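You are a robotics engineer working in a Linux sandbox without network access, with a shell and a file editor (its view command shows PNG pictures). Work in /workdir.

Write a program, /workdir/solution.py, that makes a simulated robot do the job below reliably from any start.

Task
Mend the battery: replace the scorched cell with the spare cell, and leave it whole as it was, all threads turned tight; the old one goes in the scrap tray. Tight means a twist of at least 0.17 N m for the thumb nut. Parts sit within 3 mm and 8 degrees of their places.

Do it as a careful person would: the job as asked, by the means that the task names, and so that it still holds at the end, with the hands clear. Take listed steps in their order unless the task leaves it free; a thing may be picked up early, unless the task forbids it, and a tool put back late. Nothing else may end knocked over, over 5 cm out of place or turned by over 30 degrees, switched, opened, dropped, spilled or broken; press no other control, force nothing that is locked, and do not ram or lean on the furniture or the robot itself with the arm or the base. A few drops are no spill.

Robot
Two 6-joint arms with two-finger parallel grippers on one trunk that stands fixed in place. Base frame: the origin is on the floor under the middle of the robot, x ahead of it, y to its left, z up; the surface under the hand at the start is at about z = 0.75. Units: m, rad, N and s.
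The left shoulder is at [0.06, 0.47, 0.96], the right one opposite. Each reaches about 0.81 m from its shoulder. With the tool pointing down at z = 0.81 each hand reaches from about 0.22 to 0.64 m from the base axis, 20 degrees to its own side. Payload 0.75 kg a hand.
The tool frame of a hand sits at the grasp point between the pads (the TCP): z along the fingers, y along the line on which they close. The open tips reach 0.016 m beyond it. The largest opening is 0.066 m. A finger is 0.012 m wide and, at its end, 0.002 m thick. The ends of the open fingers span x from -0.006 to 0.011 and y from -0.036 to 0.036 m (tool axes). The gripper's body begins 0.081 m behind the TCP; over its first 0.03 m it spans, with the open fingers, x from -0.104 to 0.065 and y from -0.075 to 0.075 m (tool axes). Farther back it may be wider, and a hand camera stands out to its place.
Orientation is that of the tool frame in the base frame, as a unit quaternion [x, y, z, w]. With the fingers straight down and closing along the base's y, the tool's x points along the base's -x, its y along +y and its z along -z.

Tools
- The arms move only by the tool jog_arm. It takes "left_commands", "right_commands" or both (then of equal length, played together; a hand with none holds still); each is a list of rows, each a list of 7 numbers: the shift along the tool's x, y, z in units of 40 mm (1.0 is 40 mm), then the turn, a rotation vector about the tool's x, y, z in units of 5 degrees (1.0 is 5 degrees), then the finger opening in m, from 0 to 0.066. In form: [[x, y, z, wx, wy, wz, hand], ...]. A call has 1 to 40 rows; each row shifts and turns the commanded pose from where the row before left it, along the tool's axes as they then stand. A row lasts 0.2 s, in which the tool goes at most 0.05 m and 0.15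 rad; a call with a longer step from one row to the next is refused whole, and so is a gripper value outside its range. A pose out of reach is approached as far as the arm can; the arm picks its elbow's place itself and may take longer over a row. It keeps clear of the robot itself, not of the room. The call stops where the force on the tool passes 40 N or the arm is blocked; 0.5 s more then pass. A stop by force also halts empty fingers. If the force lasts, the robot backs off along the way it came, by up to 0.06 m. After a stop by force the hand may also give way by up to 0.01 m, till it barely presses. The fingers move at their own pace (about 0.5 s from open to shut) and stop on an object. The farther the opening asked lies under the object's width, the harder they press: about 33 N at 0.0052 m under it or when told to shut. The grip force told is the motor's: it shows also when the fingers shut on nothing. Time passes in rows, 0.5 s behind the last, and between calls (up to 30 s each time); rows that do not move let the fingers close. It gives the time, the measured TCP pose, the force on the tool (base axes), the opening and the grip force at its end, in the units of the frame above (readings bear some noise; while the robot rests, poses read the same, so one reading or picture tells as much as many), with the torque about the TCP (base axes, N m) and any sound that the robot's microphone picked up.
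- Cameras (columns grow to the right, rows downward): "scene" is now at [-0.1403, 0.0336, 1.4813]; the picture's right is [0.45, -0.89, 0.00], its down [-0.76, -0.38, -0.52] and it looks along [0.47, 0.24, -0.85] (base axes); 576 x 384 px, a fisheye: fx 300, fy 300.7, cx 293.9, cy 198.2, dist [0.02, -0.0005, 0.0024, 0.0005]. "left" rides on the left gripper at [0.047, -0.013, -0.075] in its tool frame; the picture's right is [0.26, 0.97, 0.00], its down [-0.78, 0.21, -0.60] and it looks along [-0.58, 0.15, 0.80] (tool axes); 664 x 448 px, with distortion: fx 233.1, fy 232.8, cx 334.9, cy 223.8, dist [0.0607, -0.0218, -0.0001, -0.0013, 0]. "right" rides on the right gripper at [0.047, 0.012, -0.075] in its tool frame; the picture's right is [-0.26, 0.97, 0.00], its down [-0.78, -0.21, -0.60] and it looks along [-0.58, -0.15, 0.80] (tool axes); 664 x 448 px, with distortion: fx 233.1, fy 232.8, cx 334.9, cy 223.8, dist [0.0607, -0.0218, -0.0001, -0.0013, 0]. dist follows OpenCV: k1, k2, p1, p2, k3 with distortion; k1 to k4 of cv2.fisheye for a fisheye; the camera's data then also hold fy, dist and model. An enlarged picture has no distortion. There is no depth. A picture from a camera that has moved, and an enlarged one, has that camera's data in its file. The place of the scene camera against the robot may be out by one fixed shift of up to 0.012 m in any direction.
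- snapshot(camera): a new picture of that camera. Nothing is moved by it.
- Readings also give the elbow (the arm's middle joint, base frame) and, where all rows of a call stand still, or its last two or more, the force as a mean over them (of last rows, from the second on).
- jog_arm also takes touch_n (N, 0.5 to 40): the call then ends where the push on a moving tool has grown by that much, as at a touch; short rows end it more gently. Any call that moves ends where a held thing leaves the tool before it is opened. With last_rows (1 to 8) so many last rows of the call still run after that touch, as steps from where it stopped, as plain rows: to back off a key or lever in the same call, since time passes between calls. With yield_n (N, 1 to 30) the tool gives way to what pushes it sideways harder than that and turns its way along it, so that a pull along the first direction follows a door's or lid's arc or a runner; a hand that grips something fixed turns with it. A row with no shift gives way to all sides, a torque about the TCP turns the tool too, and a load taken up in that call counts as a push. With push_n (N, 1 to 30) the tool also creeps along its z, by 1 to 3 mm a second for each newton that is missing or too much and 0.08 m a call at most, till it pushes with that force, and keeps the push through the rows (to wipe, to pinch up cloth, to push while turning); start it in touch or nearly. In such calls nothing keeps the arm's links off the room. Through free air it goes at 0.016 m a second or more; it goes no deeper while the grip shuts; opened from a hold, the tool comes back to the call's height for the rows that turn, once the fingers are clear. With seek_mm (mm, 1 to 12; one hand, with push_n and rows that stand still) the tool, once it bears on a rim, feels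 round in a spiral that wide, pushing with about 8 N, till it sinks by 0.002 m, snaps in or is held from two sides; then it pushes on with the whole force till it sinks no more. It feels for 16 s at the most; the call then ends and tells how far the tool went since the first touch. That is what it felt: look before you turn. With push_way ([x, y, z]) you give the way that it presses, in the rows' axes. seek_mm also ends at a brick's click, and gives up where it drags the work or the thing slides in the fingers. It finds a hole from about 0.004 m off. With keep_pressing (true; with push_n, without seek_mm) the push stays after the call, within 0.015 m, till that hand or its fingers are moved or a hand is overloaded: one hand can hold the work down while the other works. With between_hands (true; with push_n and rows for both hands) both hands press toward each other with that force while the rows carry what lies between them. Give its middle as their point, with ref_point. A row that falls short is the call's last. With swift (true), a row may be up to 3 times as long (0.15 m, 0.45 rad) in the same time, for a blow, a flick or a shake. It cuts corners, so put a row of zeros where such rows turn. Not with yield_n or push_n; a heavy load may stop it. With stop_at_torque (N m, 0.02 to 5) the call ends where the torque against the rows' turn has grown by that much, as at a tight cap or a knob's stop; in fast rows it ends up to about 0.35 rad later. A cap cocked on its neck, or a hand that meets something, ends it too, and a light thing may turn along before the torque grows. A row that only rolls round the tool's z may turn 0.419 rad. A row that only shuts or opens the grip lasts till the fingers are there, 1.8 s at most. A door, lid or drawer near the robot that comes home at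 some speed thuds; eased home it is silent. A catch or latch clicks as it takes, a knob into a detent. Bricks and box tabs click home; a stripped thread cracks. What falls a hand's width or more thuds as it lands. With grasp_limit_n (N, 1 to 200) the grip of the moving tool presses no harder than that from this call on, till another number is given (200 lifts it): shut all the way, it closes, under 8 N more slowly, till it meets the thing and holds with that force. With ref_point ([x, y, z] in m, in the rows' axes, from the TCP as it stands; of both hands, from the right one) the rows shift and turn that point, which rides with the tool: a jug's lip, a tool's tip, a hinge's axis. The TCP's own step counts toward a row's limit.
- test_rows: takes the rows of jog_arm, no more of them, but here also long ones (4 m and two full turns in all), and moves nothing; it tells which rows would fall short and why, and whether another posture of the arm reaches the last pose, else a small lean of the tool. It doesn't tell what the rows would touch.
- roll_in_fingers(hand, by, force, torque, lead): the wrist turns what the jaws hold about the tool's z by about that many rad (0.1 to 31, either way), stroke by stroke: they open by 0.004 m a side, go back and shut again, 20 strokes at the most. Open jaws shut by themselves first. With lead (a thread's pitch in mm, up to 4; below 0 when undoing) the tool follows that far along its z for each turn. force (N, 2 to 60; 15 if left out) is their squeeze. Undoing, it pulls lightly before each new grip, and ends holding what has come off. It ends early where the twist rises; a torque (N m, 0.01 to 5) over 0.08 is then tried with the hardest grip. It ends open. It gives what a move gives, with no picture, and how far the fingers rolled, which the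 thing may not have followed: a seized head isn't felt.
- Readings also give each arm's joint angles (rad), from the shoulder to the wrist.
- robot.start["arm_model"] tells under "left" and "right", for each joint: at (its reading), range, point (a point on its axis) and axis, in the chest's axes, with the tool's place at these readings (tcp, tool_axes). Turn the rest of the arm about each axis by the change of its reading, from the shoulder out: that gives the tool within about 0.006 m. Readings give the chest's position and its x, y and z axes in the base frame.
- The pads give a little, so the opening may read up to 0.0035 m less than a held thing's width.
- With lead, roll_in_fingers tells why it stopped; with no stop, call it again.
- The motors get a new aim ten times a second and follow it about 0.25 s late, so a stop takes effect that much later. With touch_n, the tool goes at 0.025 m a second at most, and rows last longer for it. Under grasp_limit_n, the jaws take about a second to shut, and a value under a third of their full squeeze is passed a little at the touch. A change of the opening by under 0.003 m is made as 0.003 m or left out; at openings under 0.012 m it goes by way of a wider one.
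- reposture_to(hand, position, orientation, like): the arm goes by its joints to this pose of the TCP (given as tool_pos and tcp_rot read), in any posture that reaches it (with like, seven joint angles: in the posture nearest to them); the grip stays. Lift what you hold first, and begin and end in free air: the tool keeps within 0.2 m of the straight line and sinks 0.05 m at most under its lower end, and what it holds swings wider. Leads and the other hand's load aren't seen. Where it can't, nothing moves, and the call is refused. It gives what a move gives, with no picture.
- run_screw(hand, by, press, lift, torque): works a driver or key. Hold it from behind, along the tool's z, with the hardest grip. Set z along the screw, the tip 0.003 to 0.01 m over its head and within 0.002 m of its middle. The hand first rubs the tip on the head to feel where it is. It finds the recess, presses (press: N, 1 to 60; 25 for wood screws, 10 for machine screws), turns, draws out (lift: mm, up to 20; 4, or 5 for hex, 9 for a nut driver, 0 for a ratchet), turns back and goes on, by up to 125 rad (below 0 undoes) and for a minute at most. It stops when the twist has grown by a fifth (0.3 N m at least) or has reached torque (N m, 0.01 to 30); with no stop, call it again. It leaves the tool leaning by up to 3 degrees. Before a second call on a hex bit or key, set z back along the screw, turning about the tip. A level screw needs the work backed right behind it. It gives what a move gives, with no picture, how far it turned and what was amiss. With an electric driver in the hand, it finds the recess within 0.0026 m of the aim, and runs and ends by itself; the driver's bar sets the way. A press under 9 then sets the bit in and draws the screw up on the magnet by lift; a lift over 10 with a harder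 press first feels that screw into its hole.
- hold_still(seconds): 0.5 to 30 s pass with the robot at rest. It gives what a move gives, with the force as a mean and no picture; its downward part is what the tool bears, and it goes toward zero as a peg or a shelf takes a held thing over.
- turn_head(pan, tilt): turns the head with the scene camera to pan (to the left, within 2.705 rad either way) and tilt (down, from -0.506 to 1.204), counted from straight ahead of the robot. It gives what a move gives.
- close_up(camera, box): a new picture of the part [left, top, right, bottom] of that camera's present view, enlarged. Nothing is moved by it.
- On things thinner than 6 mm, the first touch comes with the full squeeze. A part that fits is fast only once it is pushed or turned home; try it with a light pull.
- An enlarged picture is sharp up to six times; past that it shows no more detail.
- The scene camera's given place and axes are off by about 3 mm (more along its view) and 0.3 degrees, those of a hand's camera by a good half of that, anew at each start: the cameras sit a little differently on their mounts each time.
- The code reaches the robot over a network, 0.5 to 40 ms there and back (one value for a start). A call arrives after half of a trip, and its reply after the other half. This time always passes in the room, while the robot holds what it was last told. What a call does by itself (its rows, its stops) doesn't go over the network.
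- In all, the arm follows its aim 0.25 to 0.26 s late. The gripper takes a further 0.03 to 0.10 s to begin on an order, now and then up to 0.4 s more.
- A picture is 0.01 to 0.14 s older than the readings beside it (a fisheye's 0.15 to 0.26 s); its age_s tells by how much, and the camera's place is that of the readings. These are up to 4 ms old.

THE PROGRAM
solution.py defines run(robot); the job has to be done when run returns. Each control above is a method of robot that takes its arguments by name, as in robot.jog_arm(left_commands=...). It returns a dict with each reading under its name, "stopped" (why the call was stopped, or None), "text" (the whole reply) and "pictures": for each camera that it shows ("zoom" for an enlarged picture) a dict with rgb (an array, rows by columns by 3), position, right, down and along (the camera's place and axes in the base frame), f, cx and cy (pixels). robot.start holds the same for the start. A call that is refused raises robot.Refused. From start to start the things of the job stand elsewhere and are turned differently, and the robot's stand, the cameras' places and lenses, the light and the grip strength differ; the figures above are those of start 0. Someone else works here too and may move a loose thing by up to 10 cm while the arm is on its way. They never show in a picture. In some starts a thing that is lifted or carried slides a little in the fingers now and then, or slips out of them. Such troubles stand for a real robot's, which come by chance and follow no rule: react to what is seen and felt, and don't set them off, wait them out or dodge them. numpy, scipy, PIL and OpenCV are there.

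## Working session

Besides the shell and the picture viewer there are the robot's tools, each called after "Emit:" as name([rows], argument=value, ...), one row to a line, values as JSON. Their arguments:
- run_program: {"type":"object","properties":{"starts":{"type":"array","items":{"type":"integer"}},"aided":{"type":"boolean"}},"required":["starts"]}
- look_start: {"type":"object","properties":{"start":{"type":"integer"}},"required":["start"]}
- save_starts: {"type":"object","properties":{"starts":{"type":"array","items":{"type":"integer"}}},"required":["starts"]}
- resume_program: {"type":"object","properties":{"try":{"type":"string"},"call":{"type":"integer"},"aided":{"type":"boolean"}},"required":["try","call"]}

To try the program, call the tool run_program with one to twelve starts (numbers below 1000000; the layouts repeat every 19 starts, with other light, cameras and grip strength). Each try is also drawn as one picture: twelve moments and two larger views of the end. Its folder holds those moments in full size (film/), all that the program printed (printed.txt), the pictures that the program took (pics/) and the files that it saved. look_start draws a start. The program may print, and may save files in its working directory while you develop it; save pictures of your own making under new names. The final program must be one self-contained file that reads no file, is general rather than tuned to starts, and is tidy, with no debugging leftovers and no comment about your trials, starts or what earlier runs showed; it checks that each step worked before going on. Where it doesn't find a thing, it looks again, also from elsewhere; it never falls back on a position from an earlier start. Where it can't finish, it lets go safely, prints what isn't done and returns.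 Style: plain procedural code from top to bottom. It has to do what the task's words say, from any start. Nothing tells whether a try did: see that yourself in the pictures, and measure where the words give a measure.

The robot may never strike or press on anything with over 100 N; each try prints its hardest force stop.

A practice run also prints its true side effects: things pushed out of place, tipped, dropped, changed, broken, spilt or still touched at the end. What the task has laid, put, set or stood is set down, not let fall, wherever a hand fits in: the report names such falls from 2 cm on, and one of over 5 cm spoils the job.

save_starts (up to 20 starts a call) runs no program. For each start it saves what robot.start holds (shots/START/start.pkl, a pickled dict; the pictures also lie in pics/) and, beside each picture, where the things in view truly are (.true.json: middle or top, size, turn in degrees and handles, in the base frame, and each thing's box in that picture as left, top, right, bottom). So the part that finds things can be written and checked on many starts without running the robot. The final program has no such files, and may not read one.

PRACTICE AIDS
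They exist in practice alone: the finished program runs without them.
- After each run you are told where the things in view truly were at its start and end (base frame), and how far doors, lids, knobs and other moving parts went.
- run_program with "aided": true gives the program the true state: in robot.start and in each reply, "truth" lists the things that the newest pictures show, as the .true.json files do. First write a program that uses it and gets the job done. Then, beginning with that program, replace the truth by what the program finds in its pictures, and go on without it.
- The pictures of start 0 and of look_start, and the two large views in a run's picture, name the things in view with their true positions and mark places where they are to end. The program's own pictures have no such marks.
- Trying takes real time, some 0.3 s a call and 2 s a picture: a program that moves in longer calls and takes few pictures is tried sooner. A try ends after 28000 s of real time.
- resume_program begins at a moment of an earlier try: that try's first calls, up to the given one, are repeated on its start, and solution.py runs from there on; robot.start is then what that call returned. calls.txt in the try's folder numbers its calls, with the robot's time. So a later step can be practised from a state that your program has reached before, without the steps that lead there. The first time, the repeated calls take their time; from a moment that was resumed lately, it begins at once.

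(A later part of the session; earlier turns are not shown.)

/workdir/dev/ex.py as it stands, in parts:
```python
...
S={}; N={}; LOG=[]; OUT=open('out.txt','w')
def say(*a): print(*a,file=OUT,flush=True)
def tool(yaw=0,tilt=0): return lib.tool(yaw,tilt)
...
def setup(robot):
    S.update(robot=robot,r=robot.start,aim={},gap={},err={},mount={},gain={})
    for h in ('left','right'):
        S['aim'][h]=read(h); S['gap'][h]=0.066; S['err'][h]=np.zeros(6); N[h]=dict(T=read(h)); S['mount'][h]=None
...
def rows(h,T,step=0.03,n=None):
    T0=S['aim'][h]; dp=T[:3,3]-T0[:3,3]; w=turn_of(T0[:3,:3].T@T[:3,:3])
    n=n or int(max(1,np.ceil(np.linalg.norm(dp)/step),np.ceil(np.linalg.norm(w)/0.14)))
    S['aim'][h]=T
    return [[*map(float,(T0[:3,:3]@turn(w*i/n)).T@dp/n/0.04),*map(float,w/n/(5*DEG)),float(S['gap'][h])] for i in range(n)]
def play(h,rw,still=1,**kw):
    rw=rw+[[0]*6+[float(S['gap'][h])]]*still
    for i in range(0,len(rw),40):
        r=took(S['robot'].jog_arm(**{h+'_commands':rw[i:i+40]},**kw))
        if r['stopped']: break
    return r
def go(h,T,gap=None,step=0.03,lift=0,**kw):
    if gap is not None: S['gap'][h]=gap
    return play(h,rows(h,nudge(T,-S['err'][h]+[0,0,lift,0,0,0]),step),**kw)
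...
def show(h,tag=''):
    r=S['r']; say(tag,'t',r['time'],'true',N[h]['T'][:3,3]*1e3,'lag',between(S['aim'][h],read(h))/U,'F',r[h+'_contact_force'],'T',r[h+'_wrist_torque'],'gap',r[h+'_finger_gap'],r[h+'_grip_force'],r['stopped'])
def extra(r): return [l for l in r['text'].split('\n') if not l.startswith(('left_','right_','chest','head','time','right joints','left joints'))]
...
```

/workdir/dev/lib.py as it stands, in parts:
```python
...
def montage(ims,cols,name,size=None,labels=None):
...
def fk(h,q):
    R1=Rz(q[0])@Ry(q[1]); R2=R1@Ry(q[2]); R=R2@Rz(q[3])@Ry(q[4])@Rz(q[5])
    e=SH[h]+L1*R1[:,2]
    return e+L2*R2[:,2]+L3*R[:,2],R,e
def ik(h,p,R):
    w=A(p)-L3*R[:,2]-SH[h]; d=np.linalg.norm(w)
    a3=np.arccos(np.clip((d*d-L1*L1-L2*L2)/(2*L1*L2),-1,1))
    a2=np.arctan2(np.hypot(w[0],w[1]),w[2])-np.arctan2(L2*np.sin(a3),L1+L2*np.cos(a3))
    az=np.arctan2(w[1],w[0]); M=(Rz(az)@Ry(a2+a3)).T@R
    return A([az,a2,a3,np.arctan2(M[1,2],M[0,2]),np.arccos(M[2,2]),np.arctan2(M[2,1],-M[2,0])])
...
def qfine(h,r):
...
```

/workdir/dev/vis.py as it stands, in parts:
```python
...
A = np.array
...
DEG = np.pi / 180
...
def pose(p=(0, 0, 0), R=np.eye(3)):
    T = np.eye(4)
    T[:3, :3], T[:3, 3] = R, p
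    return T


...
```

View /workdir/pics/z.png

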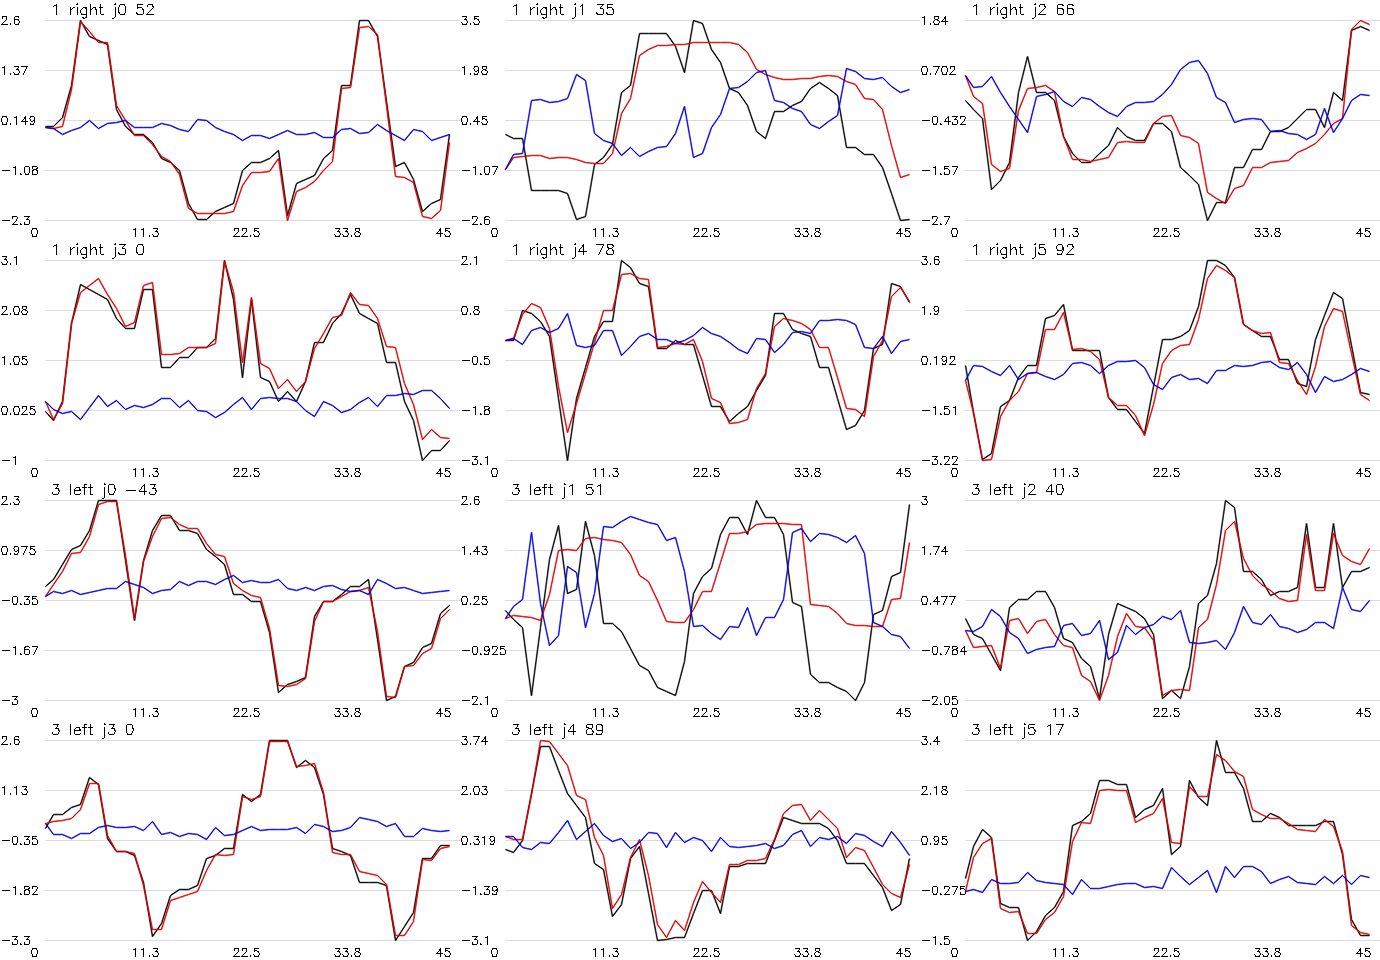

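```bash
cd /workdir; cat > dev/fr.py <<'EOF'
import sys; sys.path.insert(0,'/workdir/dev')
import lib,pickle,numpy as np
np.set_printoptions(precision=2,suppress=True,linewidth=220)
D=pickle.load(open(f'runs/010_start1/fr.pkl','rb')); h='right'
c=np.degrees([d[h][0] for d in D]); m=np.degrees([d[h][1] for d in D])
for i in range(1,46):
    pc,Rc,_=lib.fk(h,D[i][h][0]); pm,Rm,_=lib.fk(h,D[i][h][1])
    print('%5.1f'%D[i]['t'],' | '.join('%5.1f %5.2f %5.2f'%(c[i,j]-c[i-1,j],m[i,j]-m[i-1,j],m[i,j]-c[i,j]) for j in (0,1,2,4)),(pm-pc)*1e3,D[i][h][2])
EOF
python3 dev/fr.py
```

```text
  4.1   0.0 -0.03 -0.07 |  -0.1  0.35 -0.60 |  -0.2 -0.48  0.30 |   0.0  0.05  0.05 [-0.53 -1.41  3.39] [-6.5, -7.4, -1.8]
  5.0   0.2  0.05 -0.22 |   0.0  0.03 -0.57 |  -0.2 -0.16  0.34 |   0.8  0.65 -0.10 [ 0.86 -2.05  2.92] [-7.4, -9.4, -2.2]
  6.0   0.8  0.91 -0.11 |  -1.6  0.03  1.06 |  -1.6 -1.38  0.56 |  -0.1  0.26  0.26 [ -1.15  -3.03 -11.74] [0.5, -0.9, -4.5]
  6.9   1.6  1.68 -0.03 |   0.0  0.02  1.07 |   0.2 -0.17  0.19 |  -0.2 -0.10  0.35 [ -0.43  -2.01 -10.  ] [1.4, 1.2, -2.6]
  7.8  -0.4 -0.24  0.13 |   0.0 -0.11  0.97 |   0.4  0.08 -0.12 |  -0.4 -0.54  0.22 [-1.17  0.71 -7.41] [-1.2, -1.0, -3.7]
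  8.8  -0.1 -0.28 -0.05 |   0.0  0.03  1.00 |   1.6  1.31 -0.41 |  -1.6 -1.50  0.32 [-0.15  1.   -6.11] [5.7, 9.7, 1.4]
  9.7  -0.1  0.01  0.06 |  -0.1  0.01  1.11 |   0.8  0.50 -0.71 |  -1.6 -1.21  0.71 [-0.31  1.01 -5.6 ] [6.2, 8.7, 2.1]
 10.6  -1.6 -1.56  0.10 |  -0.8 -0.08  1.84 |  -0.8  0.02  0.11 |   1.6  0.75 -0.13 [ -1.16   0.98 -15.73] [3.5, 5.4, -3.3]
 11.6  -0.4 -0.35  0.15 |   0.1 -0.08  1.65 |   0.0  0.04  0.15 |   0.8  0.77 -0.16 [ -1.07   0.78 -14.39] [2.0, 2.3, -4.9]
 13.5  -0.2 -0.38 -0.04 |   1.6 -0.03  0.03 |  -0.2 -0.15  0.20 |   0.8  0.83 -0.14 [-0.33 -0.29 -1.27] [-3.0, -3.6, -2.6]
 14.4  -0.0  0.00 -0.03 |   0.2  0.01 -0.16 |  -0.8 -1.01 -0.00 |   0.4  0.81  0.28 [-0.57 -0.76  1.35] [-6.5, -8.4, -2.3]
 15.4  -0.2 -0.21 -0.04 |   0.4  0.30 -0.27 |  -0.4 -0.53 -0.13 |   0.0  0.00  0.28 [-0.33 -0.22  2.92] [-8.4, -8.8, -2.5]
 16.3  -0.4 -0.29  0.07 |   1.6  1.22 -0.64 |  -0.2  0.01  0.07 |   1.6  0.93 -0.39 [-0.41  1.78  4.87] [-1.4, -1.7, 2.1]
 17.2  -0.1 -0.15  0.02 |   0.2  0.44 -0.40 |   0.0 -0.05  0.03 |  -0.2  0.04 -0.15 [-0.51  1.05  3.15] [-6.0, -7.1, -1.8]
 18.2  -0.2 -0.31 -0.09 |   1.6  1.33 -0.67 |   0.2  0.05 -0.12 |  -0.4 -0.14  0.12 [0.65 0.09 6.12] [0.0, 0.2, 3.1]
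 19.1  -0.8 -0.83 -0.12 |   0.0  0.17 -0.50 |   0.2  0.05 -0.27 |  -0.1 -0.02  0.19 [0.76 0.49 5.46] [-1.2, -1.0, 3.1]
 20.0  -0.4 -0.13  0.15 |   0.0  0.12 -0.38 |   0.4  0.33 -0.34 |  -1.6 -1.76  0.03 [0.13 2.15 4.84] [1.1, 2.2, 4.2]
 21.0  -0.0 -0.00  0.15 |  -0.0  0.01 -0.37 |  -0.2  0.02 -0.13 |   0.0  0.02  0.04 [-0.53  1.28  3.66] [-2.5, -3.5, 0.4]
 22.9   0.2  0.01 -0.04 |  -0.4  0.00  0.04 |  -0.1 -0.01 -0.04 |   0.2  0.08 -0.08 [ 0.86 -0.15 -0.13] [0.3, 0.1, 0.4]
 23.8   0.1 -0.00 -0.14 |  -0.8  0.01  0.85 |   0.0  0.01 -0.03 |  -0.1 -0.02  0.00 [ 0.89 -0.99 -6.89] [0.0, -1.2, -2.4]
 24.8   0.1  0.05 -0.20 |   1.6  0.05 -0.69 |   0.4  0.42 -0.01 |  -0.0  0.14  0.14 [ 0.87 -0.72  5.79] [1.6, 2.8, 2.6]
 25.7   0.8  0.64 -0.36 |  -0.1  0.02 -0.57 |   0.0  0.15  0.14 |  -0.8 -0.58  0.35 [ 0.56 -2.44  4.11] [1.0, 0.5, 2.8]
 26.6   0.2  0.32 -0.24 |  -0.8 -0.00  0.22 |  -0.2  0.03  0.36 |  -0.8 -0.95  0.20 [-0.13 -3.11 -3.69] [1.9, 2.8, 0.3]
 27.6   0.0 -0.00 -0.24 |  -0.4 -0.01  0.62 |  -0.8 -0.45  0.71 |   0.0 -0.10  0.10 [-1.63 -3.74 -8.79] [-2.5, -3.4, -3.2]
 28.5   0.1  0.03 -0.31 |  -0.8 -0.01  1.40 |  -0.2 -0.04  0.87 |  -0.4 -0.55 -0.05 [ -1.41  -4.42 -16.32] [2.5, 1.5, -3.9]
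 29.4   0.2  0.31 -0.20 |  -0.1 -0.06  1.44 |  -0.2 -0.14  0.92 |   0.2  0.02 -0.23 [ -1.84  -3.56 -16.96] [0.5, 0.4, -4.6]
 30.4  -1.6 -1.50 -0.10 |  -0.4 -0.23  1.61 |  -0.8 -1.11  0.62 |   0.2  0.09 -0.34 [ -1.23  -1.46 -16.88] [-1.3, -0.6, -5.6]
 32.3   0.8  0.69 -0.21 |  -0.8 -0.52  1.89 |   0.4 -0.13  0.09 |   0.4  0.79  0.05 [  0.37  -1.33 -16.41] [1.4, 1.7, -4.5]
 33.2   0.1  0.12 -0.19 |  -0.2 -0.14  1.95 |   0.0 -0.11 -0.03 |   0.4  0.39  0.04 [  1.1   -1.16 -16.32] [2.1, 2.0, -5.0]
 34.2   0.1  0.13 -0.17 |   0.8 -0.09  1.06 |   0.8  0.34 -0.48 |   1.6  1.24 -0.32 [ 3.33  1.25 -6.29] [7.1, 8.1, 1.0]
 35.1   0.4  0.28 -0.29 |   0.0 -0.06  1.00 |   0.0  0.06 -0.43 |   0.0  0.21 -0.11 [ 2.71  0.55 -6.06] [4.7, 4.5, -0.7]
 36.0   0.2  0.22 -0.27 |   0.2 -0.00  0.79 |   0.4  0.42 -0.40 |  -0.4 -0.07  0.22 [ 2.   -0.43 -4.49] [6.6, 6.5, 1.4]
 37.0   1.6  1.78 -0.09 |   0.1  0.03  0.72 |  -0.0 -0.01 -0.41 |  -0.1 -0.07  0.25 [ 1.19  0.14 -3.9 ] [4.3, 4.6, 1.2]
 37.9   0.0  0.04 -0.05 |   0.4 -0.01  0.32 |   0.4  0.12 -0.69 |  -0.1 -0.15  0.20 [1.69 1.71 0.9 ] [-0.3, 0.2, 0.6]
 38.8   1.6  1.47 -0.18 |   0.2  0.07  0.19 |   0.0  0.03 -0.66 |  -0.8 -0.46  0.54 [1.36 0.44 1.84] [0.8, 1.2, 1.2]
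 39.8   0.0  0.01 -0.16 |  -0.2  0.01  0.40 |   0.1  0.02 -0.75 |   0.0 -0.01  0.53 [1.21 0.97 0.54] [2.3, 2.6, 1.6]
 41.7  -0.4 -0.19  0.04 |  -0.2 -0.02  0.58 |   0.2  0.18 -0.77 |  -0.8 -0.78  0.55 [ 0.28  1.56 -0.91] [2.1, 3.6, 2.1]
 42.6  -1.6 -1.74 -0.10 |  -1.6 -0.16  2.02 |   0.2  0.10 -0.87 |  -0.8 -0.82  0.53 [  0.78   1.55 -12.43] [8.2, 11.8, 0.0]
 43.6  -1.6 -1.75 -0.24 |   0.0 -0.08  1.94 |   0.0  0.10 -0.77 |   0.1 -0.00  0.43 [  1.77   0.67 -12.23] [3.1, 3.3, -2.5]
 44.5   0.1 -0.01 -0.35 |  -0.2 -0.43  1.71 |  -0.4  0.20 -0.17 |   0.4 -0.20 -0.17 [  2.05  -0.24 -13.43] [9.4, 11.1, 0.8]
 45.4  -0.4 -0.12 -0.08 |   0.0 -0.03  1.69 |   0.8  0.25 -0.71 |   1.6  1.57 -0.20 [  1.88   3.14 -10.23] [7.3, 8.4, 0.4]
 46.4  -0.8 -0.85 -0.13 |  -0.4 -0.33  1.76 |  -0.2  0.12 -0.39 |   0.1  0.42  0.11 [  0.4    1.1  -12.48] [4.1, 5.9, -2.5]
 47.4   0.2 -0.03 -0.36 |  -0.8 -1.09  1.47 |   1.6  2.00  0.01 |   1.6  1.15 -0.34 [  1.64  -0.25 -11.88] [7.2, 9.7, -1.3]
 48.3   0.1  0.18 -0.27 |  -0.8 -0.98  1.30 |   0.1  0.23  0.14 |  -0.1  0.23 -0.01 [  0.55  -1.35 -11.05] [9.2, 10.3, -0.9]
 49.3   1.6  1.66 -0.21 |   0.0  0.09  1.39 |  -0.1 -0.11  0.13 |  -0.4 -0.37  0.02 [  0.74  -1.54 -11.8 ] [6.7, 6.9, -0.1]
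```

```bash
cd /workdir; cat > dev/fr.py <<'EOF'
import sys; sys.path.insert(0,'/workdir/dev')
import lib,pickle,numpy as np
np.set_printoptions(precision=2,suppress=True,linewidth=220)
import cv2
ims=[]
for j in range(6):
  for st,h,part in ((1,'right',0),(3,'left',0),(5,'right',1)):
    D=pickle.load(open(f'runs/010_start{st}/fr.pkl','rb'))[46*part:46*part+46]
    c=np.degrees([d[h][0] for d in D])[:,j]; m=np.degrees([d[h][1] for d in D])[:,j]
    dm=np.diff(m); lag=(m-c)[1:]; q=m[1:]
    up=dm>0.12; dn=dm<-0.12
    im=np.full((200,460,3),255,np.uint8); lo,hi=lag.min()-.05,lag.max()+.05
    for k,(x,y) in enumerate(zip(q,lag)):
        p=(int(30+(x-q.min())/np.ptp(q)*410),int(190-(y-lo)/(hi-lo)*170))
        cv2.putText(im,str(k),p,0,0.35,(220,0,0) if up[k] else (0,0,220) if dn[k] else (160,160,160),1,cv2.LINE_AA)
    cv2.putText(im,f'{st} {h} j{j} lag {lo:.2f}..{hi:.2f} span {np.ptp(q):.1f}',(4,12),0,0.45,(0,0,0),1,cv2.LINE_AA); ims.append(im)
lib.montage(ims,3,'pics/z.png')
for j in range(6):
  for st in (1,3,5):
    out=[]
    for h in ('left','right'):
      for part in (0,1):
        D=pickle.load(open(f'runs/010_start{st}/fr.pkl','rb'))[46*part:46*part+46]
        c=np.degrees([d[h][0] for d in D])[:,j]; m=np.degrees([d[h][1] for d in D])[:,j]
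        dm=np.diff(m); lag=(m-c)[1:]; up=dm>0.15; dn=dm<-0.15
        out.append('%4.0f up %5.2f(%.2f) dn %5.2f(%.2f)'%(c[0],lag[up].mean(),lag[up].std(),lag[dn].mean(),lag[dn].std()))
    print(j,st,' | '.join(out))
EOF
python3 dev/fr.py
```

```text
0 1  -33 up -0.09(0.12) dn  0.30(0.12) |  -27 up -0.09(0.10) dn  0.19(0.19) |   52 up -0.21(0.09) dn -0.03(0.11) |   47 up -0.17(0.08) dn  0.01(0.07)
0 3  -43 up -0.10(0.06) dn  0.14(0.07) |  -48 up -0.23(0.09) dn  0.06(0.12) |   41 up -0.22(0.10) dn -0.02(0.11) |   39 up -0.14(0.10) dn  0.05(0.06)
0 5  -47 up -0.16(0.07) dn  0.12(0.04) |  -32 up  0.08(0.12) dn  0.38(0.19) |   38 up -0.41(0.13) dn -0.12(0.14) |   54 up -0.26(0.08) dn  0.01(0.08)
1 1   17 up -0.37(0.17) dn  1.12(0.09) |   26 up -0.44(0.22) dn  1.33(0.08) |   35 up -0.51(0.14) dn  1.68(0.23) |   67 up  2.93(1.57) dn  3.07(1.25)
1 3   51 up -0.56(0.19) dn  1.88(0.24) |   23 up -0.93(0.10) dn  0.91(0.15) |   16 up -0.62(0.13) dn  1.15(0.08) |   42 up -0.35(0.10) dn  1.83(0.13)
1 5   67 up  1.85(1.46) dn  2.53(1.06) |    1 up -0.97(0.09) dn  0.32(0.09) |    1 up -1.07(0.14) dn  0.46(0.10) |   72 up -6.84(0.70) dn -5.71(1.01)
2 1  104 up -0.59(0.16) dn -0.05(0.25) |   99 up -0.37(0.25) dn -0.01(0.17) |   66 up -0.35(0.30) dn  0.32(0.28) |   10 up -2.46(1.82) dn -5.22(2.71)
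2 3   40 up -0.47(0.37) dn -0.12(0.37) |  104 up -0.36(0.13) dn  0.52(0.13) |   73 up -0.22(0.18) dn  0.18(0.31) |   54 up -0.56(0.28) dn -0.30(0.14)
2 5   10 up -1.78(1.39) dn -3.50(1.76) |  132 up -0.28(0.11) dn  0.39(0.10) |   86 up -0.16(0.14) dn  0.84(0.17) |    0 up 13.45(0.98) dn 12.88(1.01)
3 1    0 up -0.62(0.14) dn -0.41(0.21) |    0 up -0.82(0.13) dn -0.65(0.18) |    0 up  0.06(0.15) dn  0.22(0.11) |    0 up  0.08(0.09) dn  0.31(0.18)
3 3    0 up -0.12(0.10) dn  0.07(0.12) |    0 up -0.06(0.14) dn  0.14(0.14) |    0 up  0.13(0.10) dn  0.39(0.15) |    0 up  0.08(0.14) dn  0.27(0.10)
3 5    0 up -0.02(0.16) dn  0.22(0.16) |    0 up -0.40(0.13) dn -0.22(0.23) |    0 up  0.24(0.14) dn  0.38(0.11) |    0 up -0.21(0.17) dn  0.03(0.12)
4 1   59 up  0.03(0.19) dn  0.45(0.26) |   54 up  0.08(0.17) dn  0.32(0.24) |   78 up -0.08(0.19) dn  0.27(0.26) |  103 up  2.78(1.41) dn  1.64(1.08)
4 3   89 up  0.24(0.22) dn  0.39(0.26) |   53 up  0.05(0.12) dn  0.28(0.15) |   91 up -0.13(0.17) dn  0.33(0.20) |   83 up  0.16(0.19) dn  0.38(0.24)
4 5  103 up  1.68(0.83) dn  1.26(1.04) |   47 up -0.23(0.11) dn  0.14(0.17) |   93 up -0.44(0.09) dn -0.01(0.17) |  108 up -6.01(0.58) dn -6.02(0.57)
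5 1  -33 up  0.40(0.28) dn  0.50(0.11) |  -87 up  0.46(0.16) dn  0.57(0.25) |   92 up -0.44(0.23) dn -0.05(0.14) |    7 up -0.21(0.12) dn  0.05(0.15)
5 3   17 up -0.19(0.13) dn  0.06(0.16) |  -48 up -0.21(0.19) dn -0.12(0.24) |   41 up -0.23(0.12) dn -0.11(0.12) |  -61 up -0.27(0.17) dn -0.04(0.14)
5 5  -17 up -0.07(0.11) dn  0.24(0.12) |   -2 up  0.54(0.29) dn  0.58(0.26) |   38 up -0.40(0.22) dn -0.29(0.18) |    4 up  0.79(0.20) dn  1.19(0.19)
```

View /workdir/pics/z.png

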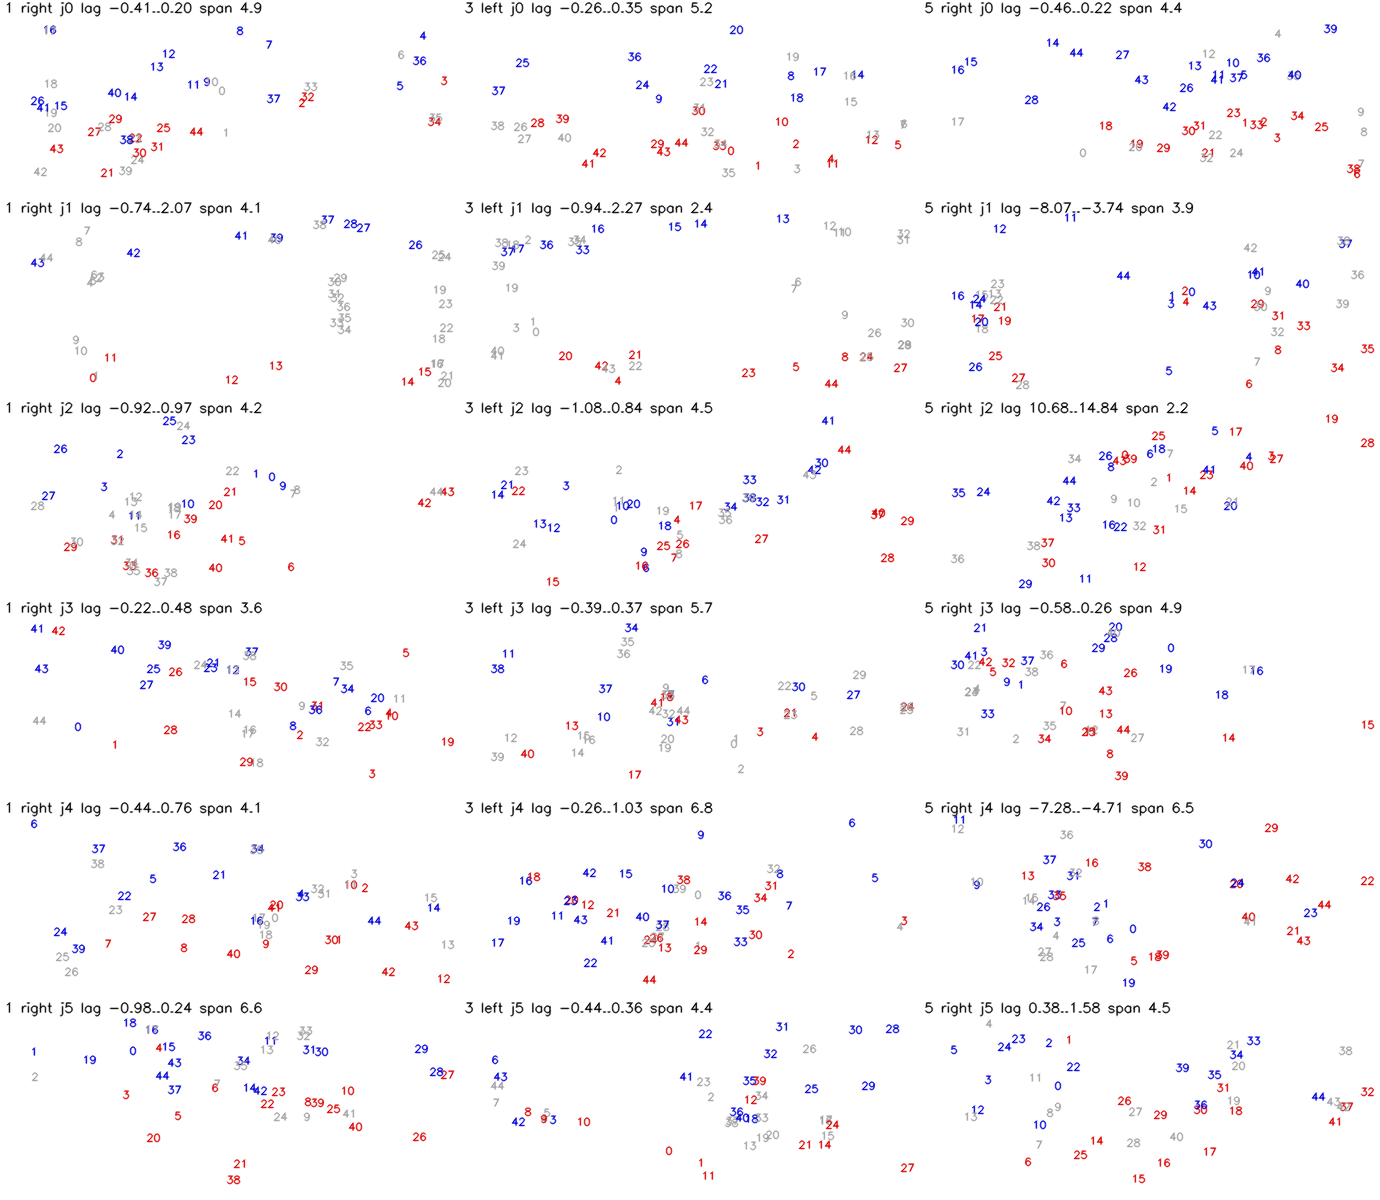

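```bash
cd /workdir; cat > solution.py <<'EOF'
import sys, os; sys.path.insert(0,'/workdir/dev')
from ex import *
def run(robot):
    setup(robot); h='right'; k=int(os.getcwd().split('start')[-1])
    go('left',pose([0.3,0.3,1.02],tool()))
    go(h,pose([0.37,-0.1,0.95],tool(-30)))
    q=lib.ik(h,S['aim'][h][:3,3],S['aim'][h][:3,:3])
    def rep(tag):
        r=S['r']; m=lib.qfine(h,r); say(tag,'%.1f'%r['time'],'lag',(m-q)/DEG,'q',m/DEG,'F',r[h+'_contact_force'],'T',r[h+'_wrist_torque'])
    def step(d,n=1,still=1):
        q[:]=q+A(d)*DEG; p,R,_=lib.fk(h,q); play(h,rows(h,pose(p,R),n=n),still=still)
    rep('start')
    if k==1:
        for i in range(8): play(h,[],still=1); rep('still')
        for i in range(12): step([1e-4,0,0,0,0,0]); rep('tiny')
        for i in range(20): step([0.05,0,0,0,0,0]); rep('0.05')
        for i in range(12): step([0.3,0,0,0,0,0]); rep('0.3')
        for i in range(12): step([-0.3,0,0,0,0,0],n=5); rep('-0.3/5')
    else:
        for i in range(12): step([0,0,0,0,0,2]); rep('roll')
        for i in range(12): step([0,0,0,0,0.2,0]); rep('j4')
        for i in range(12): step([0,0,0,0.2,0,0]); rep('j3')
        for i in range(12): step([0,0,0.2,0,0,0]); rep('j2')
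        for i in range(12): step([0.3,0,0,0,0,0],still=0); rep('0.3 nostill')
EOF
```

```text
(no output)
```

Emit:
run_program(starts=[1,3])

```text
start 1: the program ran to its end; ended at 71 s after 66 calls; force stops 0; side effects: none; picture: runs/011_start1/film.png
truly, at the start (base frame, m): spare cell middle [0.27, -0.058, 0.788], turned -102.0 degrees; contact board middle [0.35, -0.06, 0.842], turned -90.0 degrees; pack cover middle [0.35, -0.06, 0.837], turned -90.0 degrees; thumb nut middle [0.35, 0.028, 0.848], turned -90.0 degrees; thumb nut middle [0.35, -0.148, 0.848], turned -90.0 degrees; scrap top [0.348, 0.28, 0.754], turned -78.0 degrees; scrap tray middle [0.348, 0.28, 0.764], turned -78.0 degrees; repair board middle [0.33, -0.03, 0.76], turned -90.0 degrees; battery pack holder middle [0.35, -0.06, 0.801], turned -90.0 degrees; barrel power plug middle [0.52, 0.097, 0.761], turned -124.0 degrees; barrel power jack middle [0.546, 0.079, 0.76], turned -124.0 degrees; taped wire joint middle [0.541, 0.046, 0.755], turned -104.0 degrees; motor power cord middle [0.513, 0.292, 0.758]; red spare wire middle [0.58, 0.084, 0.759]; orange extension wire middle [0.584, 0.083, 0.76]; brown extension wire middle [0.585, 0.081, 0.76]
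truly, at the end (base frame, m): spare cell middle [0.27, -0.058, 0.788], turned -102.0 degrees; contact board middle [0.35, -0.06, 0.842], turned -90.0 degrees; pack cover middle [0.35, -0.06, 0.837], turned -90.0 degrees; thumb nut middle [0.35, 0.028, 0.848], turned -90.0 degrees; thumb nut middle [0.35, -0.148, 0.848], turned -90.0 degrees; scrap top [0.348, 0.28, 0.754], turned -78.0 degrees; battery pack holder middle [0.35, -0.06, 0.801], turned -90.0 degrees; repair board middle [0.33, -0.03, 0.76], turned -90.0 degrees; table tennis ball middle [0.587, -0.13, 0.816], turned -90.0 degrees; scrap tray middle [0.348, 0.28, 0.764], turned -78.0 degrees; small plastic cup middle [0.587, -0.13, 0.774], turned -90.0 degrees; taped wire joint middle [0.541, 0.046, 0.755], turned -104.0 degrees; spare wire connector middle [0.543, 0.061, 0.753], turned -149.0 degrees; barrel power plug middle [0.52, 0.097, 0.761], turned -124.0 degrees; barrel power jack middle [0.546, 0.079, 0.76], turned -124.0 degrees; motor power cord middle [0.513, 0.292, 0.758]

start 3: the program ran to its end; ended at 58 s after 62 calls; force stops 0; side effects: none; picture: runs/011_start3/film.png
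truly, at the start (base frame, m): lithium cell middle [0.4, -0.003, 0.798], turned -90.0 degrees; lithium cell middle [0.4, -0.041, 0.798], turned -90.0 degrees; spare cell middle [0.329, -0.061, 0.788], turned -70.0 degrees; lithium cell middle [0.4, -0.117, 0.798], turned -90.0 degrees; contact board middle [0.4, -0.06, 0.842], turned -90.0 degrees; pack cover middle [0.4, -0.06, 0.837], turned -90.0 degrees; thumb nut middle [0.4, 0.028, 0.848], turned -90.0 degrees; thumb nut middle [0.4, -0.148, 0.848], turned -90.0 degrees; scorched cell middle [0.4, -0.079, 0.798], turned -90.0 degrees; scrap top [0.384, 0.299, 0.754], turned -81.0 degrees; repair board middle [0.38, -0.03, 0.76], turned -90.0 degrees; scrap tray middle [0.384, 0.299, 0.764], turned -81.0 degrees; battery pack holder middle [0.4, -0.06, 0.801], turned -90.0 degrees; barrel power plug middle [0.57, 0.097, 0.761], turned -124.0 degrees; barrel power jack middle [0.596, 0.079, 0.76], turned -124.0 degrees; taped wire joint middle [0.591, 0.046, 0.755], turned -104.0 degrees
truly, at the end (base frame, m): lithium cell middle [0.4, -0.003, 0.798], turned -90.0 degrees; lithium cell middle [0.4, -0.041, 0.798], turned -90.0 degrees; spare cell middle [0.329, -0.061, 0.788], turned -70.0 degrees; lithium cell middle [0.4, -0.117, 0.798], turned -90.0 degrees; contact board middle [0.4, -0.06, 0.842], turned -90.0 degrees; pack cover middle [0.4, -0.06, 0.837], turned -90.0 degrees; thumb nut middle [0.4, 0.028, 0.848], turned -90.0 degrees; thumb nut middle [0.4, -0.148, 0.848], turned -90.0 degrees; scorched cell middle [0.4, -0.079, 0.798], turned -90.0 degrees; scrap top [0.384, 0.299, 0.754], turned -81.0 degrees; battery pack holder middle [0.4, -0.06, 0.801], turned -90.0 degrees; repair board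 middle [0.38, -0.03, 0.76], turned -90.0 degrees; scrap tray middle [0.384, 0.299, 0.764], turned -81.0 degrees; table tennis ball middle [0.637, -0.13, 0.816], turned -90.0 degrees; taped wire joint middle [0.591, 0.046, 0.755], turned -104.0 degrees; small plastic cup middle [0.637, -0.13, 0.774], turned -90.0 degrees
```

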